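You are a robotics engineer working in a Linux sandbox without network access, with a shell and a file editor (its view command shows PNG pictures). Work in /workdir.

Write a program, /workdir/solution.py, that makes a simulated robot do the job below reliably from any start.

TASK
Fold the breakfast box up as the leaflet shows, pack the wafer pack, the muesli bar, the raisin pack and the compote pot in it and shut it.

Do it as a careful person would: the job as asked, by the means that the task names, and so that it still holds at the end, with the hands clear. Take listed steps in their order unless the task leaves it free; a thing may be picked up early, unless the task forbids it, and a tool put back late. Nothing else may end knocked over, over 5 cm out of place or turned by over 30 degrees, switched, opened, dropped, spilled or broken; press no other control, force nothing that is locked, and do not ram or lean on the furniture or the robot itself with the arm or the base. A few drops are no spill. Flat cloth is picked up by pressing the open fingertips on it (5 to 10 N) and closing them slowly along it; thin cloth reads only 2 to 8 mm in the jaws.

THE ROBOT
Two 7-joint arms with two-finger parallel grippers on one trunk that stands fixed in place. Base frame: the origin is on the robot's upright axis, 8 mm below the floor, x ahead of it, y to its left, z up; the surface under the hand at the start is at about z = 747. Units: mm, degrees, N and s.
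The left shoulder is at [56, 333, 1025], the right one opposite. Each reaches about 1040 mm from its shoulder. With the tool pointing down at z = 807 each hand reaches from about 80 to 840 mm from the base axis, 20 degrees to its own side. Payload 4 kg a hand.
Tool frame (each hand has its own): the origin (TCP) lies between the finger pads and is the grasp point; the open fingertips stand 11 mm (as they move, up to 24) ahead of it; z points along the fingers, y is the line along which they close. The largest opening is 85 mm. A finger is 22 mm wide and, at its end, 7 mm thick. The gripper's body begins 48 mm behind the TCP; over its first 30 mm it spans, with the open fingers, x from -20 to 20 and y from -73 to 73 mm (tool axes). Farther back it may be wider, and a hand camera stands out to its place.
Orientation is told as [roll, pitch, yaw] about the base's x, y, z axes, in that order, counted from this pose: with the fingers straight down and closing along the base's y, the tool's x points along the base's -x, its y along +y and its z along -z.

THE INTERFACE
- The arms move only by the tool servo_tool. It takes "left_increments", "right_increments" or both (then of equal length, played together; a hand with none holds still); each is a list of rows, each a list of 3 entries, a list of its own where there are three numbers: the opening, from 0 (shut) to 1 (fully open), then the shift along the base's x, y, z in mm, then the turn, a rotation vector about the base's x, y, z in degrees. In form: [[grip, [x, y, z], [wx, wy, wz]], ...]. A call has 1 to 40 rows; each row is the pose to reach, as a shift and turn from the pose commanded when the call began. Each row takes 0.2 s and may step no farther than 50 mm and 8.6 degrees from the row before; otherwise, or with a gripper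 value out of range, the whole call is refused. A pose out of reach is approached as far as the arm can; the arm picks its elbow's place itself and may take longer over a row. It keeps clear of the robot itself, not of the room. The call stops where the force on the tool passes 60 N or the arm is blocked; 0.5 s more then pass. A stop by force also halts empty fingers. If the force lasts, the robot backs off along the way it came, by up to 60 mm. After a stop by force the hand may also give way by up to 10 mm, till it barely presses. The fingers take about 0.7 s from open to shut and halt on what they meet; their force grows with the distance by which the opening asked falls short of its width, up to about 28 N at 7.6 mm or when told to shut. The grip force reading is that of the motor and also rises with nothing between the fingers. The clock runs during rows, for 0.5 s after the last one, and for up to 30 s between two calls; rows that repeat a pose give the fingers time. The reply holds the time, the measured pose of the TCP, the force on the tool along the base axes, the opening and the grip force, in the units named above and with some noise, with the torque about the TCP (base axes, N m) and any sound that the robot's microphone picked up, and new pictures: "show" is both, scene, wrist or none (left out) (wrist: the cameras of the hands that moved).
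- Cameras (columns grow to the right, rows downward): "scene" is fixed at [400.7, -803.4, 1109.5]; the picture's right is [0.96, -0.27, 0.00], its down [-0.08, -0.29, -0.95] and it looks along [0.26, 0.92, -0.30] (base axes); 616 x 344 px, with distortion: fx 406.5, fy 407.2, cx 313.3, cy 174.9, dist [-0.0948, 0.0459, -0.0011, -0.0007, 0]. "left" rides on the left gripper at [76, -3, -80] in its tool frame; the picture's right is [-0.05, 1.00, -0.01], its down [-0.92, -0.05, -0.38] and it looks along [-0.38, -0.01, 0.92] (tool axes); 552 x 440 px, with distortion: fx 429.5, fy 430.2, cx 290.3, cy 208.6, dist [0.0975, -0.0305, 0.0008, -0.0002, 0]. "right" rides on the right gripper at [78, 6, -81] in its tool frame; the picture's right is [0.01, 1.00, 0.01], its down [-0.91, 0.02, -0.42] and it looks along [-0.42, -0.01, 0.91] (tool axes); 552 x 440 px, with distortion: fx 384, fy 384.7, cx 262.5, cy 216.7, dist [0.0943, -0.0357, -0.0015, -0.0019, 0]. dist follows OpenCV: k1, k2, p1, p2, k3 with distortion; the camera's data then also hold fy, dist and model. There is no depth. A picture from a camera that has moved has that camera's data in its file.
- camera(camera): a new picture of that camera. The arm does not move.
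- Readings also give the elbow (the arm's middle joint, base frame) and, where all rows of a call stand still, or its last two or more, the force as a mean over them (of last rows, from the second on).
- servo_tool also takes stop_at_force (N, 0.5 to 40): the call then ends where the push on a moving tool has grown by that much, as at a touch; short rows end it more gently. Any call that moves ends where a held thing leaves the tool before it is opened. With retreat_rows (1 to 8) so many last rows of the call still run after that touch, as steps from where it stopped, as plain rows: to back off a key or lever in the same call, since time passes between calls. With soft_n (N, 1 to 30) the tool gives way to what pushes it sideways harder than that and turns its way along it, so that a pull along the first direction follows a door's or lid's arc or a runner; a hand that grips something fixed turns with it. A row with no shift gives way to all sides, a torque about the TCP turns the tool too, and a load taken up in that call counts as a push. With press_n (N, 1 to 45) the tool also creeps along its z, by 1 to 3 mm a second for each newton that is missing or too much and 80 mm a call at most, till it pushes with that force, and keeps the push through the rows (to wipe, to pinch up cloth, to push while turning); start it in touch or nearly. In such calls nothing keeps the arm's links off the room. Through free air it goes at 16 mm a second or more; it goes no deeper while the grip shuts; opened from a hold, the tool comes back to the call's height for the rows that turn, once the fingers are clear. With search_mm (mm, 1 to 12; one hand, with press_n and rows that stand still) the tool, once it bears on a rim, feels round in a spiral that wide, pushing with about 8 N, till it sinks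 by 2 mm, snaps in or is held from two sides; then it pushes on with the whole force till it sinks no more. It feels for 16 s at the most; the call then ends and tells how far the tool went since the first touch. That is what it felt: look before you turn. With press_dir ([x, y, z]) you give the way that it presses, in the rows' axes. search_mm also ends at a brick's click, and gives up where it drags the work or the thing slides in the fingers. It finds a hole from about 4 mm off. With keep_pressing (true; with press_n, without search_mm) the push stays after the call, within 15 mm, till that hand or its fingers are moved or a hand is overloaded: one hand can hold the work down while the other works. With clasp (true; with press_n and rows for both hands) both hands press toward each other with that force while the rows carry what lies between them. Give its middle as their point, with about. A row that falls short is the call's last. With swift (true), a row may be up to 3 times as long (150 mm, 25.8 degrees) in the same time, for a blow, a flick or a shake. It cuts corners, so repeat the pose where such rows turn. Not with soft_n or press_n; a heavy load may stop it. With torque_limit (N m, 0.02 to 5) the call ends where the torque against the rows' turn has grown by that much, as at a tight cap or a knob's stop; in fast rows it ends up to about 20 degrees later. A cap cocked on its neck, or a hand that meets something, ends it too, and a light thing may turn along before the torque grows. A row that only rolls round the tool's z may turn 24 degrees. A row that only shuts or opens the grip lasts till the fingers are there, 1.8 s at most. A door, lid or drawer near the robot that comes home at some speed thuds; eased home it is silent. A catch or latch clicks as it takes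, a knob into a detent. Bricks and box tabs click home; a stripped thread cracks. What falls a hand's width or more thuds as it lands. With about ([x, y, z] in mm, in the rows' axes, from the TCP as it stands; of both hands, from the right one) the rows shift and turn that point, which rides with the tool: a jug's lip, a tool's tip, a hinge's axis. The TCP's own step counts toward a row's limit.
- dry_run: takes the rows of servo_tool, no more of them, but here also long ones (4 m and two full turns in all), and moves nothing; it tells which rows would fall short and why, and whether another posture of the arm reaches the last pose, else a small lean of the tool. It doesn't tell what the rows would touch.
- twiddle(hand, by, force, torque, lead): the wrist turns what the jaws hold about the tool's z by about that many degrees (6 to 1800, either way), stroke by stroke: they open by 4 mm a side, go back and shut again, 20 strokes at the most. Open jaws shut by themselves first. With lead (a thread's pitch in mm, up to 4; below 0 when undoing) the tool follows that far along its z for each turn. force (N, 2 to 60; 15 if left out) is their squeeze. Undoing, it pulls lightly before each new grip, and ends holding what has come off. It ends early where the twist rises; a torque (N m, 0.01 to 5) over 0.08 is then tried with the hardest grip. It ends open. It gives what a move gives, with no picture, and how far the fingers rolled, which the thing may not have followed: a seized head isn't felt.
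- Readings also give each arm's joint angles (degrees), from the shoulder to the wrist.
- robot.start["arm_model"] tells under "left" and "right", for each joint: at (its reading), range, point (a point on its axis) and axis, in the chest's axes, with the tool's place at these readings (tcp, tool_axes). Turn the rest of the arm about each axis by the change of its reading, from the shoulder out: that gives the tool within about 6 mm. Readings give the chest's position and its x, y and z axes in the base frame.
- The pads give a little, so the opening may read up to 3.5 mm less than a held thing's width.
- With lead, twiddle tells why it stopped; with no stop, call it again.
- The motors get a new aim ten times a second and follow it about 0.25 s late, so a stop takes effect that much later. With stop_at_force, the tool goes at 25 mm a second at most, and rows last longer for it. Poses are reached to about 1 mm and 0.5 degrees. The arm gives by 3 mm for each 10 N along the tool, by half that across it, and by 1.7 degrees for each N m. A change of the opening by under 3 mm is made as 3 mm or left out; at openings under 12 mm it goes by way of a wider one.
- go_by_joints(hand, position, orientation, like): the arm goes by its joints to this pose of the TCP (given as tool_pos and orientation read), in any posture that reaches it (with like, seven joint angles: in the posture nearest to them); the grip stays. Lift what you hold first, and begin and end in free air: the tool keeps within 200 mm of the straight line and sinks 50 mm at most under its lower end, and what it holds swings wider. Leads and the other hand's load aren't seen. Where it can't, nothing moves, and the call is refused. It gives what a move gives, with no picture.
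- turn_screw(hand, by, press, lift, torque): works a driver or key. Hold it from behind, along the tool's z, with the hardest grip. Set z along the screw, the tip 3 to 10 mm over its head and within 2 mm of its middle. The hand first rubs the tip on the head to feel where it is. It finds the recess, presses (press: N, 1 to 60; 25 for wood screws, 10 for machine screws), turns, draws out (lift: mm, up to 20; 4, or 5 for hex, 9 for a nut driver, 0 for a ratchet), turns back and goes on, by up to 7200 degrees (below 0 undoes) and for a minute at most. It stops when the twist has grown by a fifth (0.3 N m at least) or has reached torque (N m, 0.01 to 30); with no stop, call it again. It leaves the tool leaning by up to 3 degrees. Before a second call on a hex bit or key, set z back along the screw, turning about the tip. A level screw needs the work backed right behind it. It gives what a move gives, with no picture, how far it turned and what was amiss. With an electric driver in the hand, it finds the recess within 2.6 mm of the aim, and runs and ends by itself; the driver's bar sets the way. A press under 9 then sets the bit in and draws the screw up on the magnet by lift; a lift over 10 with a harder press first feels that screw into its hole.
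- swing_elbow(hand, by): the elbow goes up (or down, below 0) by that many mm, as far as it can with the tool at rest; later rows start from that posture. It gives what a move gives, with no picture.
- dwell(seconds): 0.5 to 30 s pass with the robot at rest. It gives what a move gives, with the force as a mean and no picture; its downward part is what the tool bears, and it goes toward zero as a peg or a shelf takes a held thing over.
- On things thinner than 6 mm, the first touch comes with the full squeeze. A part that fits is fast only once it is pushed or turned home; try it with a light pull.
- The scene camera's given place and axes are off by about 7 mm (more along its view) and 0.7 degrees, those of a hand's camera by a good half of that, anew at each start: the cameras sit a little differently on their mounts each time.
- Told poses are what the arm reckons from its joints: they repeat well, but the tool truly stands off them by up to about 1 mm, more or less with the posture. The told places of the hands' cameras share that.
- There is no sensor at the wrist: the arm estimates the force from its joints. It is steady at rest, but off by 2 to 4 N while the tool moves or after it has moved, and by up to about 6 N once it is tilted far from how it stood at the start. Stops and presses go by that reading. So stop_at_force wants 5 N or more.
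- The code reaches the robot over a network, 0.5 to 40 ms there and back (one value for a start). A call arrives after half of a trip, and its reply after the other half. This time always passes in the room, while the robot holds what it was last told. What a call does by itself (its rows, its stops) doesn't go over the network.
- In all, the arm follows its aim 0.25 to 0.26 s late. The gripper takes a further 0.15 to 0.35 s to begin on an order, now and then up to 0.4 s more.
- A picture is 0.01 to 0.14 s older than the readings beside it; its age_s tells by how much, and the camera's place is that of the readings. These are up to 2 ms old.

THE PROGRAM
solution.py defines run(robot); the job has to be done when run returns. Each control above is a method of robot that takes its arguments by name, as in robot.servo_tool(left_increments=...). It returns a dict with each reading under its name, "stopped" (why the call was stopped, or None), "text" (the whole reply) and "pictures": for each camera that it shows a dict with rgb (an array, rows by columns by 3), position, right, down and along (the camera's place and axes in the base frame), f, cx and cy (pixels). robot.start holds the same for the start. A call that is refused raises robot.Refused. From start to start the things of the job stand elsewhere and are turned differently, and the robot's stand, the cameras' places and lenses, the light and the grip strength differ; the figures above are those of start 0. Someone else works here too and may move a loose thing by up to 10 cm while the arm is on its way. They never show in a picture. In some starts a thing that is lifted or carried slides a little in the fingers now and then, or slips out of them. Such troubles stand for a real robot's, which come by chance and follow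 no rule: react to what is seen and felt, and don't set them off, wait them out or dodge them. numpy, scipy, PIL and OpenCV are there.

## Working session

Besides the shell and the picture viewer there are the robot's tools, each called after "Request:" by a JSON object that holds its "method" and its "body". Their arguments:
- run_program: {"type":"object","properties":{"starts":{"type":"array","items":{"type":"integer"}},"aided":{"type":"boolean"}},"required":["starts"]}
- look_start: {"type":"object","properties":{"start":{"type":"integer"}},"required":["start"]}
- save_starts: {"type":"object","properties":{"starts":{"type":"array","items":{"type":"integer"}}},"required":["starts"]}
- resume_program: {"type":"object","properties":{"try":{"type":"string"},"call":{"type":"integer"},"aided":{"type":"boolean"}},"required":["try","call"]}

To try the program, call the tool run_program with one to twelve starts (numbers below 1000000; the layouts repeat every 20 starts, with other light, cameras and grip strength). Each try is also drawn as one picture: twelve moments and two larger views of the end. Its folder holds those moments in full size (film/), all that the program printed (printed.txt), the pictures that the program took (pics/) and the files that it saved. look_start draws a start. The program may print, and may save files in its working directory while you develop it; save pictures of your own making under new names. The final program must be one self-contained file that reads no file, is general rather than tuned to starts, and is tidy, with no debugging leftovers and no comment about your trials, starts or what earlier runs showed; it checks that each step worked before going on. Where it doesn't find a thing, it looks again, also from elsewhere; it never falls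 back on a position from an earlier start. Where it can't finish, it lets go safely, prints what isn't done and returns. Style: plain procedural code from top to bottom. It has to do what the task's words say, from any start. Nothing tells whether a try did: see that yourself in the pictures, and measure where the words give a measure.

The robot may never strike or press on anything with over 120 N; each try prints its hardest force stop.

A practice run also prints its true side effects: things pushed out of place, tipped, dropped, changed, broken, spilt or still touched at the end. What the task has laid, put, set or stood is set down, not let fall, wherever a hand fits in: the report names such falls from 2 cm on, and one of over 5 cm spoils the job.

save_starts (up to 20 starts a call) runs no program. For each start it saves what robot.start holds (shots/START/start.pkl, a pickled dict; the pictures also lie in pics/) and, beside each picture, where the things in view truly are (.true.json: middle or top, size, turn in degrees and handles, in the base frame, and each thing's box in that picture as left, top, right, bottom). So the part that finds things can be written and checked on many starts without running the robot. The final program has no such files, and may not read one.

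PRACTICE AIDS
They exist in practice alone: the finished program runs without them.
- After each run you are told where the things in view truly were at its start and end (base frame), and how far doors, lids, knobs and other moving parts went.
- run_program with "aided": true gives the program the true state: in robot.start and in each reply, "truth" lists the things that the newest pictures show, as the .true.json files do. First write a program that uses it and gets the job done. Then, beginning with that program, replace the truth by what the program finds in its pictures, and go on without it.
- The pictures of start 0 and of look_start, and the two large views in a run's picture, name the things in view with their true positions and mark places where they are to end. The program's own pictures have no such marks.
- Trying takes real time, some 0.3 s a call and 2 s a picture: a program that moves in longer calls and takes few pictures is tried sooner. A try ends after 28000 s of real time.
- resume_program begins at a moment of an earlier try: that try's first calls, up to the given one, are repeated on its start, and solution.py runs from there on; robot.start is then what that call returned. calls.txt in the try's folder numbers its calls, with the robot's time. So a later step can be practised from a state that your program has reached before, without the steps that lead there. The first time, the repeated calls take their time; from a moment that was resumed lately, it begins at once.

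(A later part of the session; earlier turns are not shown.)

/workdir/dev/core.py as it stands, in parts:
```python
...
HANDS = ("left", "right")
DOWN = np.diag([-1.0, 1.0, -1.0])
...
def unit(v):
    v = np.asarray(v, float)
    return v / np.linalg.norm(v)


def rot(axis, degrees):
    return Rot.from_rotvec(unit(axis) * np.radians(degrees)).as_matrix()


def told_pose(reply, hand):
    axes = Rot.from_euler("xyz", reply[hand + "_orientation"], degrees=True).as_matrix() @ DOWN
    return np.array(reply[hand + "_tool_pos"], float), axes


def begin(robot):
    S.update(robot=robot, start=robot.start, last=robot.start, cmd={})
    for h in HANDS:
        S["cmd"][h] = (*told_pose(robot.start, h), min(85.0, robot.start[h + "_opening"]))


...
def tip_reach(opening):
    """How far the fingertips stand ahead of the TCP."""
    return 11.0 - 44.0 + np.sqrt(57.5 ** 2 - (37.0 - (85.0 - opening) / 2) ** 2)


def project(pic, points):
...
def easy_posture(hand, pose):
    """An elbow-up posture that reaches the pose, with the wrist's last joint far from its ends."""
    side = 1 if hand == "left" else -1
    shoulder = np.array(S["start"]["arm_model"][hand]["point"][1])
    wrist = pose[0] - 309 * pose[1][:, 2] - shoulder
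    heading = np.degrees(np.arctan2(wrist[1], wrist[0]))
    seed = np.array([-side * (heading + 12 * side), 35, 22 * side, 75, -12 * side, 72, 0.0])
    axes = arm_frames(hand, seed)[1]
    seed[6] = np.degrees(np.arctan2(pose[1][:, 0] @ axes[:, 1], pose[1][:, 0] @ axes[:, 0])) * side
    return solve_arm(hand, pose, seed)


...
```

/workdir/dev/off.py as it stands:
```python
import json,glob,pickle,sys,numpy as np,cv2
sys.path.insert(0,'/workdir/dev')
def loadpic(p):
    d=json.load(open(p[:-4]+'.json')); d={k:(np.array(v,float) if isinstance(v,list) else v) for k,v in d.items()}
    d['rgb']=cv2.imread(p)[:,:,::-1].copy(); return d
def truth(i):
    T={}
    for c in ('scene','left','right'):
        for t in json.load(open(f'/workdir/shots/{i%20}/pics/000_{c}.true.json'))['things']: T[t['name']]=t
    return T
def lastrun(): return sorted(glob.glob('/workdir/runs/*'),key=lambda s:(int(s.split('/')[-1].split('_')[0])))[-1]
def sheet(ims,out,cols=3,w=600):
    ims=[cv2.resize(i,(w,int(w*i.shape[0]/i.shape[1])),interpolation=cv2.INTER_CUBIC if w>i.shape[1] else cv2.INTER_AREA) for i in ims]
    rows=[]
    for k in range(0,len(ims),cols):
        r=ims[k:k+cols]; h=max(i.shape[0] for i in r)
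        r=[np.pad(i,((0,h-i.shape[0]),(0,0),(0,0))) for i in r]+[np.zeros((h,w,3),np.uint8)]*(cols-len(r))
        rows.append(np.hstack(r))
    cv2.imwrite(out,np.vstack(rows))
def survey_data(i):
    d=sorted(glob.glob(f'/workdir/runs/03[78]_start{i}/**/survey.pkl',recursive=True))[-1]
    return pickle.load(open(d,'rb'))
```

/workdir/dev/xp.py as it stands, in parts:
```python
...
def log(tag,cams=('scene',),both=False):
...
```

View /workdir/tmp/a.png

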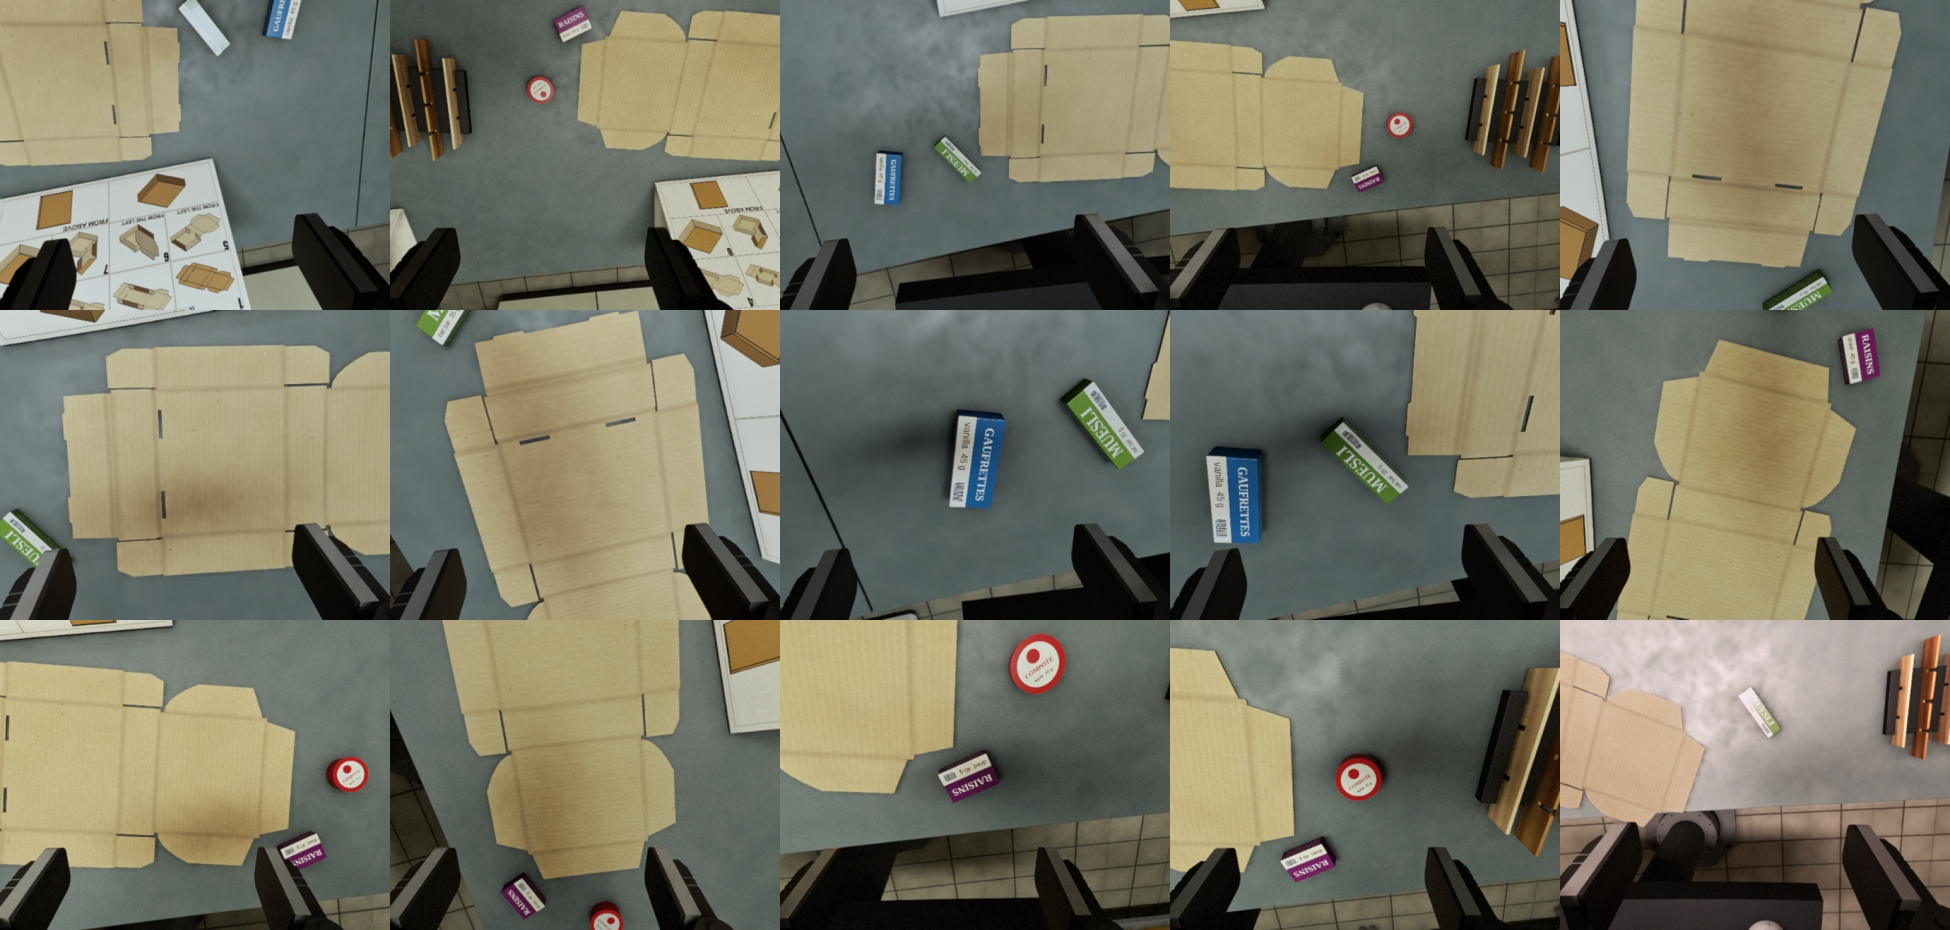

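```bash
cd /workdir && cat > tmp/c.py <<'E'
import sys; sys.path.insert(0,'dev')
from off import *; from core import *
def ch(c): c=np.asarray(c,float)+12; return np.stack([np.log(c[...,0]/c[...,2]),np.log(c[...,1]/np.sqrt(c[...,0]*c[...,2])),np.log(c.mean(-1))],-1)
def samp(p,G):
    uv=project(p,G).round().astype(int).reshape(-1,2); ok=(uv>=0).all(1)&(uv[:,0]<552)&(uv[:,1]<300); uv=uv[ok]
    return p['rgb'][uv[:,1],uv[:,0]]
f=lambda a:'/'.join(str(int(round(x*100))) for x in a)
for i in range(10):
    pics,t,s=survey_data(i); T=truth(i); b=T['breakfast box']; R=rot([0,0,1],b['yaw']); c=np.array(b['centre'])
    g=lambda xs,ys:np.array([[x,y,0] for x in xs for y in ys])
    for h in HANDS:
        o=f'{i}{h[0]} '; tb=[];cd=[]
        for p in pics:
            if p['hand']!=h or len(p['tag'])>1: continue
            a=np.median(ch(samp(p,g([-185,-170,170,185],range(-200,350,10))@R.T+c)),0); tb.append(a)
            cd.append(np.median(ch(samp(p,g(range(-90,90,10),range(-190,340,10))@R.T+c)),0)-a)
        a=np.median(tb,0); o+=f'T {f(a)} sd {f(np.std(tb,0))} C {f(np.median(cd,0))} sd {f(np.std(cd,0))}'
        for p in pics:
            if p['hand']!=h or len(p['tag'])==1: continue
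            it=T[p['tag']]; L,Wd,H=it['size']; Ri=rot([0,0,1],it['yaw']); ci=np.array(it['centre'])
            a=np.median(ch(samp(p,np.array([[85*np.cos(k),85*np.sin(k),0] for k in range(60)])+ci)),0)
            if 'pot' in p['tag']: A=[np.array([[r*L*np.cos(k),r*L*np.sin(k),H/2] for k in range(60)])+ci for r in (.45,.25)]
            else: A=[(g(np.linspace(-.4,.4,20)*L,np.array([.15,.25,.35])*Wd*k)+[0,0,H/2])@Ri.T+ci for k in (1,-1)]
            o+=f" |{p['tag'][0]} "+' '.join(f(np.median(ch(samp(p,x)),0)-a) for x in A)
        print(o)
E
python3 tmp/c.py
```

```text
0l T 5/2/523 sd 0/0/9 C 28/3/-10 sd 4/1/9 |w -72/3/-30 7/-2/31 |r 16/-46/-48 8/-4/32
0r T 8/-2/524 sd 0/0/8 C 26/3/-7 sd 1/0/4 |m 39/35/-41 2/-2/11 |c 5/-2/11 -8/2/26
1l T -10/6/478 sd 1/0/6 C 40/3/30 sd 4/0/4 |w -55/1/-4 13/-3/53 |m 51/47/-14 11/-3/41
1r T -1/7/478 sd 0/0/4 C 39/5/31 sd 4/0/5 |r 19/-98/-56 16/-5/19 |c 149/-71/-41 8/-3/55
2l T 6/4/487 sd 0/0/9 C 49/11/17 sd 6/1/6 |w -64/0/-44 5/-2/28 |m 28/22/3 10/-2/41
2r T 4/7/507 sd 0/0/8 C 46/8/12 sd 5/0/9 |r 11/-24/-22 10/-4/32 |c 29/-17/15 -3/-4/41
3l T 5/6/483 sd 1/0/4 C 31/3/21 sd 3/0/5 |w -39/4/-16 11/-2/65 |m 13/10/29 9/0/44
3r T 5/-1/503 sd 1/0/1 C 37/5/21 sd 3/0/4 |r 12/-42/-21 11/-9/46 |c 58/-26/-34 18/0/38
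4l T 5/-1/525 sd 3/0/8 C 32/9/17 sd 4/1/7 |w -12/-2/29 -4/-1/35 |m 35/32/-5 -3/0/49
4r T 1/3/523 sd 3/0/2 C 27/7/16 sd 3/1/1 |r 4/-8/13 -3/-3/31 |c 12/-6/-11 5/-1/39
5l T 11/1/483 sd 1/0/8 C 39/7/35 sd 4/0/8 |w -61/3/13 4/-2/77 |m 24/19/1 9/1/48
5r T 12/2/482 sd 0/0/4 C 36/8/37 sd 3/0/7 |r 16/-37/-32 13/-3/25 |c 29/-25/11 0/-3/59
6l T -9/5/506 sd 0/0/7 C 42/5/22 sd 3/0/5 |w -109/2/2 12/-1/65 |m 27/29/3 14/0/54
6r T -7/1/491 sd 1/0/8 C 40/2/26 sd 3/0/4 |r 15/-21/2 16/0/46 |c 105/-107/-32 13/-2/55
7l T -6/5/503 sd 0/0/7 C 48/7/28 sd 3/1/5 |w -31/1/8 5/-4/50 |m 51/42/-16 15/-2/39
7r T 1/3/502 sd 6/0/30 C 51/9/27 sd 5/0/28 |r 14/-33/5 10/-2/74 |c 122/-109/-27 11/-2/59
8l T -5/1/497 sd 0/0/2 C 37/5/19 sd 2/0/2 |w -80/-3/-25 6/-3/18 |r 16/-28/-24 4/-3/51
8r T -1/4/510 sd 0/0/6 C 32/4/20 sd 2/1/3 |m 25/26/20 9/-2/50 |c 3/-5/-12 2/-5/56
9l T -10/-2/513 sd 1/0/4 C 40/8/4 sd 5/1/5 |m 33/27/0 13/0/45 |r 14/-32/-55 10/-1/29
9r T -5/0/512 sd 1/0/8 C 41/7/5 sd 4/1/6 |w -72/5/-23 9/-3/40 |c 129/-76/-44 -4/-2/41
```

```bash
cd /workdir && cat > tmp/c.py <<'E'
import sys; sys.path.insert(0,'dev')
from off import *; from core import *
ims=[]
for n in ('wafer pack','muesli bar','raisin pack','compote pot'):
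  for tag in (n,'b'):
    for i in range(10):
        pics,t,s=survey_data(i); T=truth(i); h='left' if T[n]['centre'][1]>0 else 'right'
        p=[p for p in pics if p['tag']==tag and p['hand']==h][0]
        uv=project(p,T[n]['centre']); r=int(p['f']*(150/300 if tag==n else 150/570))
        ims.append(cv2.getRectSubPix(p['rgb'][:,:,::-1],(r,r),tuple(map(float,uv))))
sheet(ims,'tmp/a.png',10,160)
E
python3 tmp/c.py
```

```text
(no output)
```

View /workdir/tmp/a.png

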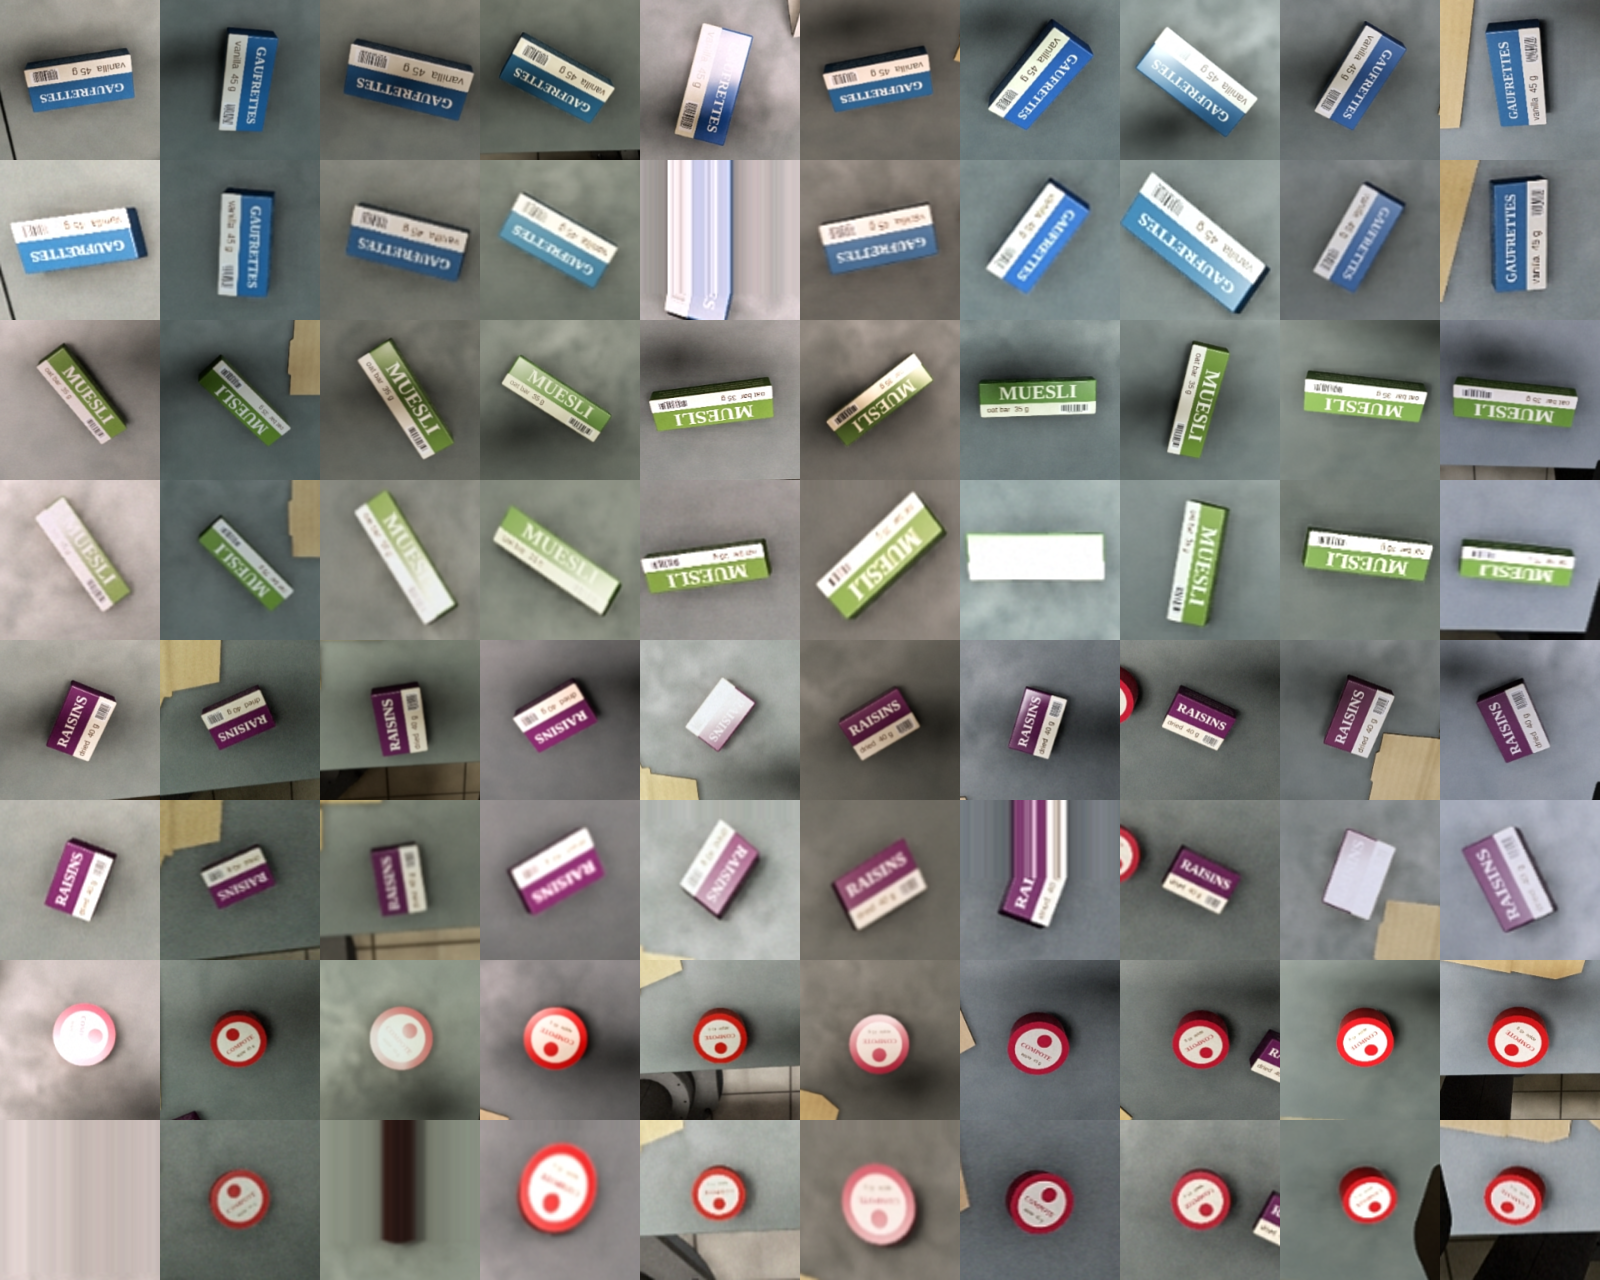

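```bash
cd /workdir && cat > dev/see.py <<'E'
# ---------------------------------------------------------------- pictures

def robot_balls(own):
    """Balls (centre, radius) that cover both arms as they stand; of the hand own, just the fingers."""
    balls = []
    for hand in HANDS:
        tcp, axes = told_pose(S["last"], hand)
        opening = min(85.0, S["last"][hand + "_opening"])
        local = [(0, s * (opening / 2 + out), tip_reach(opening) - back, r) for s in (-1, 1)
                 for out, back, r in ((5, 5, 15), (6, 16, 15), (7, 28, 15), (16, 48, 26), (18, 70, 28))]
        if hand != own:
            local += [(0, 0, -z, 52) for z in range(80, 320, 33)] + [(78, y, -95, 36) for y in (-30, 0, 30)] + [(-45, 0, -95, 36)]
            wrist, elbow = tcp - WRIST * axes[:, 2], np.array(S["last"][hand + "_elbow"], float)
            balls += [(*(wrist + (elbow - wrist) * t), 62) for t in np.linspace(0, 1, 9)]
        balls += [(*(tcp + axes @ b[:3]), b[3]) for b in local]
    return np.array(balls)


def corrected(pic, fix):
    """The picture with its camera shifted (mm) and turned (mrad) in the camera's own axes."""
    position, axes = pic["told"]
    right, down, along = cv2.Rodrigues(np.asarray(fix[3:], float) / 1000)[0] @ axes
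    return {**pic, "position": position + fix[:3] @ axes, "right": right, "down": down, "along": along}


def prepared(pic, camera):
    axes = np.array([pic["right"], pic["down"], pic["along"]], float)
    pic = {**pic, "camera": camera, "told": (np.array(pic["position"], float), axes)}
    rgb = cv2.GaussianBlur(pic["rgb"].astype(np.float32), (0, 0), 0.7) + 12
    r, g, b = np.log(rgb).transpose(2, 0, 1)
    pic["tint"], pic["light"] = np.dstack([r - b, g - (r + b) / 2]), np.log(rgb.mean(2))
    rows, cols = r.shape
    grid = np.dstack(np.meshgrid(np.arange(1.5, cols, 4), np.arange(1.5, rows, 4)))
    balls = robot_balls(camera)
    to_ball = balls[:, :3] - pic["told"][0]
    far = np.linalg.norm(to_ball, axis=1)
    hit = rays(pic, grid.reshape(-1, 2)) @ to_ball.T > np.sqrt(np.maximum(far ** 2 - balls[:, 3] ** 2, 1))
    pic["open"] = cv2.resize((~hit.any(1)).reshape(grid.shape[:2]).astype(np.float32), (cols, rows))
    pic["open"][[0, 1, -2, -1]] = pic["open"][:, [0, 1, -2, -1]] = 0
    return corrected(pic, S["fix"].get(camera, np.zeros(6)))


def take(camera):
    return prepared(S["robot"].camera(camera=camera)["pictures"][camera], camera)


def rays(pic, pixels):
    matrix = np.array([[pic["f"], 0, pic["cx"]], [0, pic.get("fy", pic["f"]), pic["cy"]], [0, 0, 1]], float)
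    flat = cv2.undistortPoints(np.asarray(pixels, float)[:, None], matrix, np.array(pic.get("dist", np.zeros(5)), float))[:, 0]
    out = np.c_[flat, np.ones(len(flat))] @ np.array([pic["right"], pic["down"], pic["along"]], float)
    return out / np.linalg.norm(out, axis=1, keepdims=True)


def sample(image, pixels):
    pixels = np.asarray(pixels, np.float32)
    if pixels.ndim == 2:
        return sample(image, pixels[None])[0]
    return cv2.remap(image, pixels[..., 0], pixels[..., 1], cv2.INTER_LINEAR, borderValue=0)


def level_grid(middle, half, cell, z):
    xs, ys = (middle[k] + np.arange(-half[k], half[k] + cell / 2, cell) for k in (0, 1))
    return np.dstack([*np.meshgrid(xs, ys, indexing="ij"), np.full((len(xs), len(ys)), z)])


def learn_table_tint(pics):
    """The commonest tint on the work top, for each camera: all colours are told against it."""
    grid = level_grid((600, 0), (220, 560), 5, S["table"])
    for camera in {p["camera"] for p in pics}:
        tints = []
        for pic in (p for p in pics if p["camera"] == camera):
            pixels = project(pic, grid)
            tints.append(sample(cv2.blur(pic["tint"], (3, 3)), pixels)[(sample(pic["open"], pixels) > 0.99) & (sample(pic["light"], pixels) > 4.2)])
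        tints = np.vstack(tints)
        tints = tints[tints[:, 0] < np.percentile(tints[:, 0], 15) + 0.15]
        S["grey"][camera] = np.median(tints, 0)


def tint(pic):
    return pic["tint"] - S["grey"][pic["camera"]].astype(np.float32)


def card_map(pic):
    """About 1 on brown card and 0 on the table."""
    warm, green = tint(pic).transpose(2, 0, 1)
    return np.clip(np.minimum(warm / S["brown"].get(pic["camera"], 0.34), 1.15) - 6 * np.maximum(np.abs(green - 0.15 * warm) - 0.12, 0), 0, None).astype(np.float32)


# ---------------------------------------------------------------- the box

def set_box(x, y, yaw):
    """The box frame: u away from the robot, v toward the front wall, w up from the table."""
    v = np.array([-np.sin(np.radians(yaw)), np.cos(np.radians(yaw)), 0])
    S["box"] = np.array([x, y, yaw], float)
    S["origin"], S["axes"] = np.array([x, y, S["table"]]), np.column_stack([np.cross(v, W) * np.sign(v[1] or 1), v, W])
    S["front"], S["back"] = HANDS if v[1] >= 0 else HANDS[::-1]


def world(points):
    return S["origin"] + np.asarray(points, float) @ S["axes"].T


def in_box(points):
    return (np.asarray(points, float) - S["origin"]) @ S["axes"]


def folded(angles):
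    """For each panel its corners in the box frame: first those of the outer face, then those of the inner."""
    frames, corners = {None: (np.eye(3), np.zeros(3))}, {}
    for name, (parent, out, at, outline) in PANELS.items():
        turn, shift = frames[parent]
        if angles.get(name):
            step, pivot = rot(np.cross(out, W), angles[name]), out * at + 1.5 * W
            turn, shift = turn @ step, shift + turn @ (pivot - step @ pivot)
        frames[name] = turn, shift
        corners[name] = np.array([(*p, w) for w in (0, 3) for p in outline]) @ turn.T + shift
    return corners


def draw_solids(shape, solids):
    mask = np.zeros(shape, np.float32)
    for pixels in solids:
        cv2.fillConvexPoly(mask, cv2.convexHull(np.round(np.clip(pixels, -2000, 2000) * 16).astype(np.int32)), 1, shift=4)
    return mask


def along_edges(pic, starts, ends, spacing):
    """Points along these edges, with their pixels and the edges' normals in the picture."""
    points, ways = [], []
    for a, b in zip(starts, ends):
        n = int(np.linalg.norm(b - a) / spacing)
        points.append(a + np.outer((np.arange(n) + 0.5) / max(n, 1), b - a))
        ways.append(np.tile(unit(b - a), (n, 1)))
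    points = np.vstack(points)
    pixels = project(pic, points)
    way = project(pic, points + np.vstack(ways)) - pixels
    return points, pixels, way[:, ::-1] * [1, -1] / (np.linalg.norm(way, axis=1, keepdims=True) + 1e-9)


def outline_matches(pic, skip, search):
    """Points of the box's outline (box frame), each with the pixel nearby where the card really ends, and the normal."""
    solids = {name: world(c) for name, c in folded(S["angles"]).items()}
    flat = {name: project(pic, c) for name, c in solids.items()}
    mask = draw_solids(pic["light"].shape, flat.values())
    rings = [solids[n][cv2.convexHull(flat[n].astype(np.float32), returnPoints=False)[:, 0]] for n in solids if n not in skip]
    points, pixels, normals = along_edges(pic, np.vstack(rings), np.vstack([np.roll(r, -1, 0) for r in rings]), 5)
    steps = np.arange(-search - 3, search + 3.1, 0.5)
    lines = pixels[:, None] + steps[:, None] * normals[:, None]
    beyond = pixels[:, None] + np.array([3, 5, 8])[:, None] * normals[:, None]
    seen = (sample(mask, beyond).max(1) < 0.5) & (sample(pic["open"], lines).min(1) > 0.9)
    mean = cv2.blur(sample(card_map(pic), lines), (5, 1))
    inner, outer = mean[:, 3:-9], mean[:, 9:-3]
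    drop = inner - outer
    k = np.clip((drop * (1 - 0.3 * (steps[6:-6] / search) ** 2)).argmax(1), 1, drop.shape[1] - 2)
    i = np.arange(len(k))
    a, b, c = drop[i, k - 1], drop[i, k], drop[i, k + 1]
    offset = steps[k + 6] + 0.5 * np.clip((c - a) / (2 * np.maximum(2 * b - a - c, 1e-3)), -1, 1)
    good = seen & (b > 0.3) & (outer[i, k] < 0.5)
    return in_box(points[good]), (pixels + offset[:, None] * normals)[good], normals[good], seen.sum()


def fit_box(pics, skip=(), cameras=(), searches=(14, 6, 3), height=False):
    """Fits the box's place to its outline; also the mounts of these cameras and the table's height if asked.
    Gives the share of the outline that was found where it should be, or 0 if too little of it is in view."""
    for search in searches:
        matches = [outline_matches(corrected(p, S["fix"].get(p["camera"], np.zeros(6))), skip, search) for p in pics]
        if sum(len(m[0]) for m in matches) < 25:
            return 0.0
        first = np.r_[S["box"], S["table"], *[S["fix"].get(c, np.zeros(6)) for c in cameras]]

        def misses(x):
            S["table"] = x[3] if height else first[3]
            set_box(*x[:3])
            S["fix"].update(zip(cameras, x[4:].reshape(-1, 6).copy()))
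            off = [((project(corrected(p, S["fix"].get(p["camera"], np.zeros(6))), world(m[0])) - m[1]) * m[2]).sum(1)
                   for p, m in zip(pics, matches)]
            return np.concatenate(off)

        x, stiff = first.copy(), np.r_[0.1, 0.1, 0.3, 0.1, [0.6, 0.6, 0.6, 0.3, 0.3, 0.3] * len(cameras)]
        for _ in range(4):
            slopes = np.column_stack([misses(x + 0.01 * e) for e in np.eye(len(x))])
            off = misses(x)
            weight = 1 / np.sqrt(1 + (off / (search / 5)) ** 2)
            slopes = (slopes - off[:, None]) / 0.01 * weight[:, None]
            pull = stiff * (x - np.r_[first[:4], np.zeros(len(x) - 4)])
            x = x - np.linalg.lstsq(np.vstack([slopes, np.diag(stiff)]), np.r_[off * weight, pull], rcond=None)[0]
        off = misses(x)
    firm = np.linalg.svd(slopes[:, :3] / [1, 1, 2.5], compute_uv=False)[-1] > 1.2
    return firm * (np.abs(off) < 1.5).sum() / sum(m[3] for m in matches)


def search_box(pics, yaws):
    """Puts the box where its shadow, as each camera would cast it on the table, covers the card best."""
    cell, (x0, y0, _) = 5, S["box"]
    grid = level_grid((x0, y0), (650, 750), cell, S["table"])
    maps = []
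    for pic in pics:
        pixels = project(pic, grid)
        maps.append(sample((2 * np.clip(2 * card_map(pic) - 0.5, 0, 1) - 1) * pic["open"], pixels))
    best, solids = (-np.inf, None), folded(S["angles"]).values()
    for yaw in yaws:
        set_box(x0, y0, yaw)
        score = 0
        for pic, seen in zip(pics, maps) if any(S["angles"].values()) else [(pics[0], np.clip(sum(maps), -1, 1))]:
            eye = pic["position"] - S["origin"]
            cast = [eye + (c @ S["axes"].T - eye) * eye[2] / np.maximum(eye[2] - c[:, 2:], 20) for c in solids]
            mask = draw_solids((161, 161), [c[:, 1::-1] / cell + 80 for c in cast])
            pattern = 2.5 * mask - 1.5 * cv2.dilate(mask, np.ones((9, 9))) - 0.6 * cv2.erode(mask, np.ones((13, 13)))
            score = score + cv2.matchTemplate(seen, pattern, cv2.TM_CCORR)
        i, j = np.unravel_index(score.argmax(), score.shape)
        best = max(best, (score[i, j], (*grid[i + 80, j + 80, :2], yaw)))
    set_box(*best[1])
E
python3 - <<'E'
s=open('/workdir/dev/core.py').read()
s=s.replace('''S = {}
''','''WRIST = 309.0  # from the wrist's centre to the TCP
U, V, W = np.eye(3)

# The blank in the box frame: panel -> (parent, the way out from its crease, the crease's place that way, outline).
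PANELS = {
    "base": (None, U, 0, [(-96.5, -86.6), (96.5, -86.6), (96.5, 86.6), (-96.5, 86.6)]),
    "front wall": ("base", V, 86.6, [(-96, 86.6), (96, 86.6), (96, 139.6), (-96, 139.6)]),
    "wall top": ("front wall", V, 139.6, [(-92.5, 139.6), (92.5, 139.6), (92.5, 146.4), (-92.5, 146.4)]),
    "inner wall": ("wall top", V, 146.4, [(-92.5, 146.4), (92.5, 146.4), (89.5, 196.3), (-89.5, 196.3)]),
    "back wall": ("base", -V, 86.6, [(-96, -86.6), (96, -86.6), (96, -139.6), (-96, -139.6)]),
    "lid": ("back wall", -V, 139.6, [(-92.1, -139.6), (92.1, -139.6), (92.1, -302.6), (-92.1, -302.6)]),
    "flap": ("lid", -V, 302.6, [(-89, -302.6), (89, -302.6), (76, -347), (-76, -347)]),
}
SIDES = {1: "far", -1: "near"}
ENDS = {1: "front", -1: "back"}
for s_, side_ in SIDES.items():
    PANELS[side_ + " side"] = ("base", s_ * U, 96.5, [(s_ * u_, v_) for u_, v_ in ((96.5, -83.2), (149.5, -83.2), (149.5, 83.2), (96.5, 83.2))])
    PANELS[side_ + " tab"] = ("inner wall", V, 196.3, [(s_ * u_, v_) for u_, v_ in ((35, 196.3), (69, 196.3), (68, 199.3), (36, 199.3))])
    PANELS[side_ + " wing"] = ("lid", s_ * U, 92.1, [(s_ * u_, v_) for u_, v_ in (
        (92.1, -145), (105, -150), (117, -160), (128, -176), (137.5, -195), (137.5, -278), (92.1, -296))])
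    for t_, end_ in ENDS.items():
        PANELS[f"{side_} {end_} ear"] = (side_ + " side", t_ * V, 83.2, [(s_ * u_, t_ * v_) for u_, v_ in (
            (98.5, 83.2), (98.5, 142), (138, 142), (148, 122), (148, 83.2))])
S = {}
''')
s=s.replace("S.update(robot=robot, start=robot.start, last=robot.start, cmd={})","S.update(robot=robot, start=robot.start, last=robot.start, cmd={}, fix={}, grey={}, brown={}, angles={}, table=742.0)")
s=s.replace("pose[0] - 309 *","pose[0] - WRIST *")
open('/workdir/dev/core.py','w').write(s)
E
cat > dev/lab.py <<'E'
import sys,time; sys.path.insert(0,'/workdir/dev')
from off import *
for f in ('core','see'): exec(compile(open(f'/workdir/dev/{f}.py').read(),f'/workdir/dev/{f}.py','exec'))
import types
def load_survey(i):
    pics,touch,start=survey_data(i); begin(types.SimpleNamespace(start=start)); out=[]
    out.append({**prepared(start['pictures']['scene'],'scene'),'tag':'s','hand':None})
    L=dict(start)
    for p in pics:
        for h in HANDS:
            if h==p['hand']: L[h+'_tool_pos']=p['tool'][0]; L[h+'_orientation']=Rot.from_matrix(p['tool'][1]@DOWN).as_euler('xyz',degrees=True)
            else: L[h+'_tool_pos']=[0,0,3000]; L[h+'_elbow']=[0,0,3500]
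        S['last']=L; out.append(prepared(p,p['hand']))
    T=truth(i); z=T['breakfast box']['centre'][2]-1.5+np.mean([touch[h][0][2] for h in HANDS])-2.7
    return out,T,z
def draw_box(p,im=None):
    p=corrected(p,S['fix'].get(p['camera'],np.zeros(6)))
    im=cv2.resize(p['rgb'][:,:,::-1],None,fx=2,fy=2,interpolation=cv2.INTER_CUBIC) if im is None else im
    for c in folded(S['angles']).values():
        cv2.polylines(im,[np.round((project(p,world(c[len(c)//2:]))*2+.5)*16).clip(-1e5,1e5).astype(np.int32)],True,(0,0,255),1,cv2.LINE_AA,4)
    return im
def calibrated(i):
    pics,T,z=load_survey(i); far=[p for p in pics if p['tag'] in 'ab']
    learn_table_tint(far+pics[:1]); set_box(560,0,0); search_box(far,range(0,360,5)); c=S['box'].copy()
    q0=fit_box(far,cameras=HANDS,height=True); z0=S['table']
    near=[p for p in pics if p['tag']=='c']
    q1=fit_box(far+near,cameras=HANDS,height=True); z1=S['table']
    for h in HANDS:
        S['brown'][h]=float(np.median(np.concatenate([tint(p)[...,0][draw_solids(p['light'].shape,[project(p,world(c_)) for c_ in folded({}).values()])*p['open']>.9] for p in near if p['camera']==h])))
    S['table']=z; set_box(*S['box']); q2=fit_box(far+near,cameras=HANDS,searches=(5,3))
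    return [corrected(p,S['fix'].get(p['camera'],np.zeros(6))) for p in pics],T,(c,q0,q1,q2,z0-z,z1-z)
E
cat > tmp/c.py <<'E'
exec(open('dev/lab.py').read())
for i in range(10):
    t=time.time(); pics,T,(c,*q)=calibrated(i); b=T['breakfast box']; tr=np.array([*b['centre'][:2],b['yaw']+180])
    e=lambda c:np.round((c-tr+180)%360-180,1)
    o=f"{i} {e(c)} {e(S['box'])} {np.round(q,2)} {time.time()-t:.1f}s {np.round(S['fix']['left'])}"; b0=S['box'].copy()
    for p in pics:
        if len(p['tag'])>1:
            m=outline_matches(p,(),4)
            if len(m[0])>20: o+=f" {np.std(((project(p,world(m[0]))-m[1])*m[2]).sum(1)):.2f}"
    print(o)
E
python3 tmp/c.py
```

```text
0 [0. 2. 0.] [-0.7 -1.3 -0.2] [ 0.89  0.84  0.84 -2.39 -0.87] 1.3s [ 0.  0. -2.  1. -0. -3.] 1.23 0.70
1 [ 6.  1. -2.] [0.2 0.4 0.7] [ 0.88  0.83  0.83 -3.24 -1.73] 1.3s [-4. -1. -2. -3.  3. -1.] 1.72 0.73 1.81
2 [ 0.  1. -1.] [ 1.  -0.7  0.5] [0.85 0.86 0.9  5.51 0.89] 1.1s [-4.  2.  8. -8.  6. -3.] 0.69 0.57 1.23 1.43
3 [0. 3. 0.] [-0.  -1.1 -0.5] [ 0.77  0.82  0.85 -2.5  -3.27] 1.4s [ 2.  2. -5. -4. -1. -2.] 1.68 0.89 0.98 0.40
4 [-4.  5.  3.] [-0.8  0.3  0.4] [0.92 0.89 0.9  0.3  0.02] 1.1s [  4.  -1.   4.  -8. -11.   6.] 1.43 0.44 1.31 0.70
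5 [-6.  3.  1.] [-0.8  0.2 -0. ] [ 0.71  0.8   0.81 -1.36 -1.21] 1.3s [ 1.  2.  0. -1.  0.  4.] 0.86 0.20 0.60
6 [-3.  3.  1.] [ 0.1 -0.4 -0.5] [ 0.9   0.93  0.94 -1.42 -0.46] 1.6s [ 1.  3. -2. -1. -1. -7.] 1.34 0.24 0.92
7 [0. 5. 0.] [-0.6  1.  -0.1] [ 0.78  0.73  0.81 -6.21 -1.93] 1.6s [ 3. -1. -5. -1.  0. -6.] 0.11 1.07 1.82
8 [ 5. -1. -1.] [0.2 0.  0.4] [0.86 0.88 0.88 2.6  1.73] 1.2s [ 1.  2.  4.  2.  1. -6.] 0.37 0.92
9 [-1.  2. -1.] [-0.5  0.7  0.4] [0.95 0.95 0.95 2.01 0.68] 1.3s [ 5. -0.  4. -3.  0. -4.] 1.04 1.14 0.47
```

```bash
cd /workdir && cat > tmp/c.py <<'E'
exec(open('dev/lab.py').read())
k=4; us=np.arange(-160,160,1/k); vs=np.arange(-355,207,1/k)
G=np.dstack([*np.meshgrid(us,vs,indexing='ij'),np.full((len(us),len(vs)),3.0)])
for i in range(10):
    pics,T,_=calibrated(i); R=[]
    for p in pics:
        if p['tag']!='c': continue
        m=outline_matches(p,(),5); d=rays(p,m[1]); z=S['table']+m[0][:,2]
        q=in_box(p['position']+d*((z-p['position'][2])/d[:,2])[:,None]); R.append(np.c_[m[0],q-m[0]])
    R=np.vstack(R); o=f'{i}'
    for tag,ax,val,lo,hi in (('side',0,149.5,-80,80),('ear',0,148,-122,122),('wing',0,137.5,-280,-190),('earend',1,142,-140,140),('in',1,196.3,-90,90),('flap',1,347,-80,80)):
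        o+=' '+tag
        for w in (3,0):
            s=(abs(abs(R[:,ax])-val)<.05)&(R[:,1-ax]>lo)&(R[:,1-ax]<hi)&(abs(R[:,2]-w)<.1)
            o+=f" {np.median(R[s,3+ax]*np.sign(R[s,ax])):.1f}" if s.sum()>3 else ' -'
    print(o)
    if i==1:
        acc=0;n=0
        for p in pics:
            if p['tag']=='c':
                px=project(p,world(G)); w=sample(p['open'],px)[...,None]; acc=acc+sample(p['rgb'][:,:,::-1].astype(np.float32),px)*w; n=n+w
        im=(acc/(n+1e-6)).astype(np.uint8)
        for c in folded({}).values(): cv2.polylines(im,[np.round((c[len(c)//2:,1::-1]+[355,160])*k*16).astype(np.int32)],True,(0,0,255),1,cv2.LINE_AA,4)
        cv2.imwrite('tmp/a.png',im[700:])
E
python3 tmp/c.py
```

```text
0 side -0.1 - ear -0.4 - wing 0.1 - earend 1.5 0.9 in 1.6 - flap 0.6 -
1 side -0.1 - ear -0.4 - wing -0.4 - earend 1.4 1.8 in 1.3 - flap 0.3 -
2 side 0.1 - ear -0.5 - wing -0.3 - earend 1.2 1.6 in 1.2 - flap 0.2 -
3 side -0.2 - ear -0.4 - wing -0.2 - earend 2.0 1.5 in 2.0 - flap 0.2 -
4 side -0.2 - ear -0.5 - wing -0.1 - earend 1.1 1.2 in 0.3 - flap 0.4 -
5 side -0.2 - ear -0.4 - wing -0.1 - earend 1.8 1.6 in 1.1 - flap 0.4 -
6 side -0.1 - ear -0.5 - wing -0.3 - earend 1.1 0.8 in 0.9 - flap 0.2 -
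7 side -0.1 - ear -0.4 - wing -0.2 - earend 0.8 1.9 in 0.2 - flap 0.7 -
8 side -0.1 - ear -0.4 - wing -0.1 - earend 1.0 1.1 in 0.3 - flap 1.0 -
9 side -0.1 - ear -0.3 - wing -0.2 - earend 1.1 0.5 in 0.4 - flap 0.3 -
```

View /workdir/tmp/a.png

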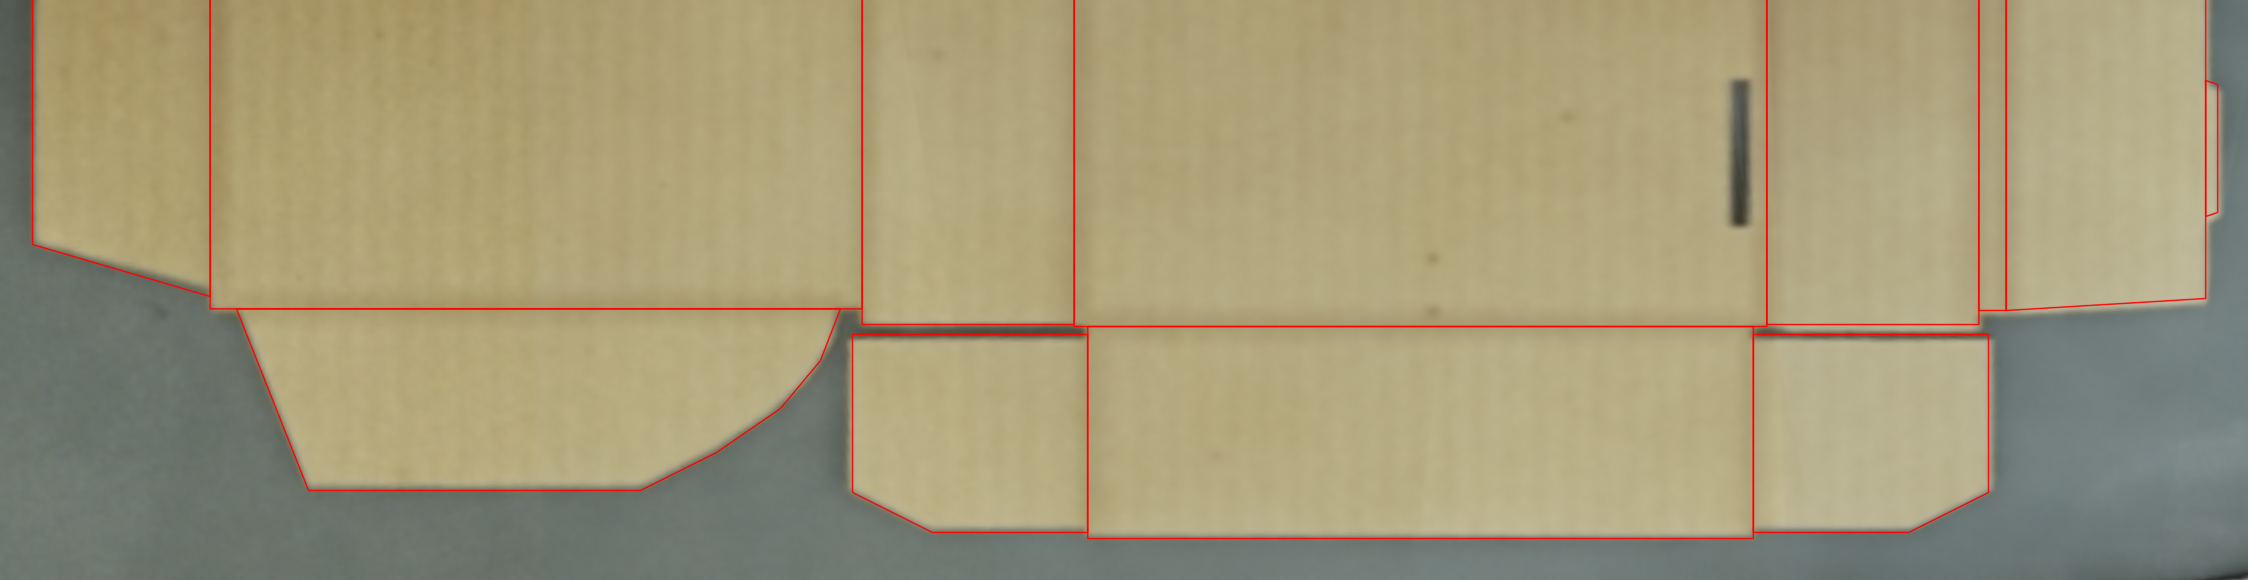

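```bash
cd /workdir && python3 - <<'E'
s=open('dev/core.py').read()
s=s.replace("(98.5, 83.2), (98.5, 142), (138, 142), (148, 122), (148, 83.2)","(99, 83.2), (99, 143.1), (137.7, 143.1), (147.7, 123), (147.7, 83.2)")
s=s.replace("(89.5, 196.3), (-89.5, 196.3)","(90.7, 196.9), (-90.7, 196.9)").replace("196.3","196.9").replace("199.3","199.9").replace("(69, 196.9), (68,","(70, 196.9), (69,")
s=s.replace("[(-89, -302.6), (89, -302.6), (76, -347), (-76, -347)]","[(-88, -302.6), (88, -302.6), (75.7, -347.4), (-75.7, -347.4)]").replace("(-96, ","(-96.5, ").replace("(96, ","(96.5, ")
s=s.replace('''S = {}
''','''
# Food: name -> (usual length, width, height; hue of its colour against the table's tint, in degrees).
FOOD = {
    "wafer pack": ((101, 45, 22.5), 180),
    "muesli bar": ((105, 32.5, 18), 42),
    "compote pot": ((52.5, 52.5, 24), -33),
    "raisin pack": ((62, 42, 20.5), -69),
}
S = {}
''')
open('dev/core.py','w').write(s)
E
cat >> dev/see.py <<'E'


# ---------------------------------------------------------------- the table

def slopes_of(pic):
    """Slopes of brightness and of both tints along the picture's columns and rows."""
    if "slopes" not in pic:
        layers = np.dstack([pic["light"], pic["tint"]])
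        pic["slopes"] = [cv2.Sobel(layers, cv2.CV_32F, *d, scale=1 / 8) for d in ((1, 0), (0, 1))]
    return pic["slopes"]


def contrast(pic, pixels, normals):
    across, down = slopes_of(pic)
    return np.linalg.norm(sample(across, pixels) * normals[..., :1] + sample(down, pixels) * normals[..., 1:], axis=-1)


def to_map(points):
    return ((np.asarray(points, float)[..., :2] - MAP_CORNER) / MAP_CELL)[..., ::-1]


def disc(radius):
    n = 2 * int(round(radius / MAP_CELL)) + 1
    return cv2.getStructuringElement(cv2.MORPH_ELLIPSE, (n, n))


def map_table(pics):
    """The bare top round the flat blank, the blank's own place included, as a mask."""
    grid = level_grid(MAP_CORNER + MAP_HALF, MAP_HALF, MAP_CELL, S["table"])
    blank = draw_solids(grid.shape[:2], [to_map(world(c)) for c in folded({}).values()]).astype(np.uint8)
    rim = cv2.dilate(blank, disc(8))
    top = np.zeros_like(blank)
    for pic in pics:
        rough = np.hypot(*[cv2.GaussianBlur(s[..., 0], (0, 0), 0.8) for s in slopes_of(pic)]) > 0.03
        plain = (np.linalg.norm(cv2.blur(tint(pic), (5, 5)), axis=2) < 0.1) & ~rough & (pic["open"] > 0.9)
        bare = (sample(plain.astype(np.float32), project(pic, grid)) > 0.9).astype(np.uint8)
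        top |= cv2.morphologyEx(bare, cv2.MORPH_OPEN, disc(10))
    core = cv2.erode(top | rim, disc(14))
    labels = cv2.connectedComponents(core)[1]
    return cv2.dilate((labels == labels[tuple(to_map(S["origin"]).astype(int)[::-1])]).astype(np.uint8), disc(14))
E
sed -i 's/^S = {}$/MAP_CORNER, MAP_HALF, MAP_CELL = np.array([100.0, -760.0]), np.array([520.0, 760.0]), 2.0\nS = {}/' dev/core.py
cat > tmp/c.py <<'E'
exec(open('dev/lab.py').read())
ims=[]
for i in range(10):
    pics,T,q=calibrated(i); print(np.round(q[1:],2),end=' ')
    far=[p for p in pics if p['tag'] in 'abc']
    top=map_table(far)
    G=level_grid(MAP_CORNER + MAP_HALF, MAP_HALF, MAP_CELL, S["table"]); acc=0;n=0
    for p in far:
        px=project(p,G); w=sample(p['open'],px)[...,None]; acc=acc+sample(p['rgb'][:,:,::-1].astype(np.float32),px)*w; n=n+w
    im=(acc/(n+1e-6)).astype(np.uint8); im[cv2.morphologyEx(top,cv2.MORPH_GRADIENT,np.ones((3,3)))>0]=(0,255,255)
    ims.append(im[::-1,::-1].copy())
sheet(ims,'tmp/a.png',4,480)
E
python3 tmp/c.py
```

```text
[ 0.92  0.9   0.91 -1.42 -1.14] [ 0.9   0.93  0.94 -3.07 -1.87] [ 0.92  0.96  0.97  4.94 -0.04] [ 0.83  0.91  0.93 -2.1  -3.46] [0.92 0.93 0.93 0.17 0.47] [ 0.79  0.87  0.87 -1.36 -0.74] [ 0.94  0.97  0.97 -1.01  0.17] [ 0.79  0.79  0.86 -5.24 -1.83] [0.87 0.94 0.93 2.37 2.03] [0.95 0.97 0.97 2.56 1.04] 
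```

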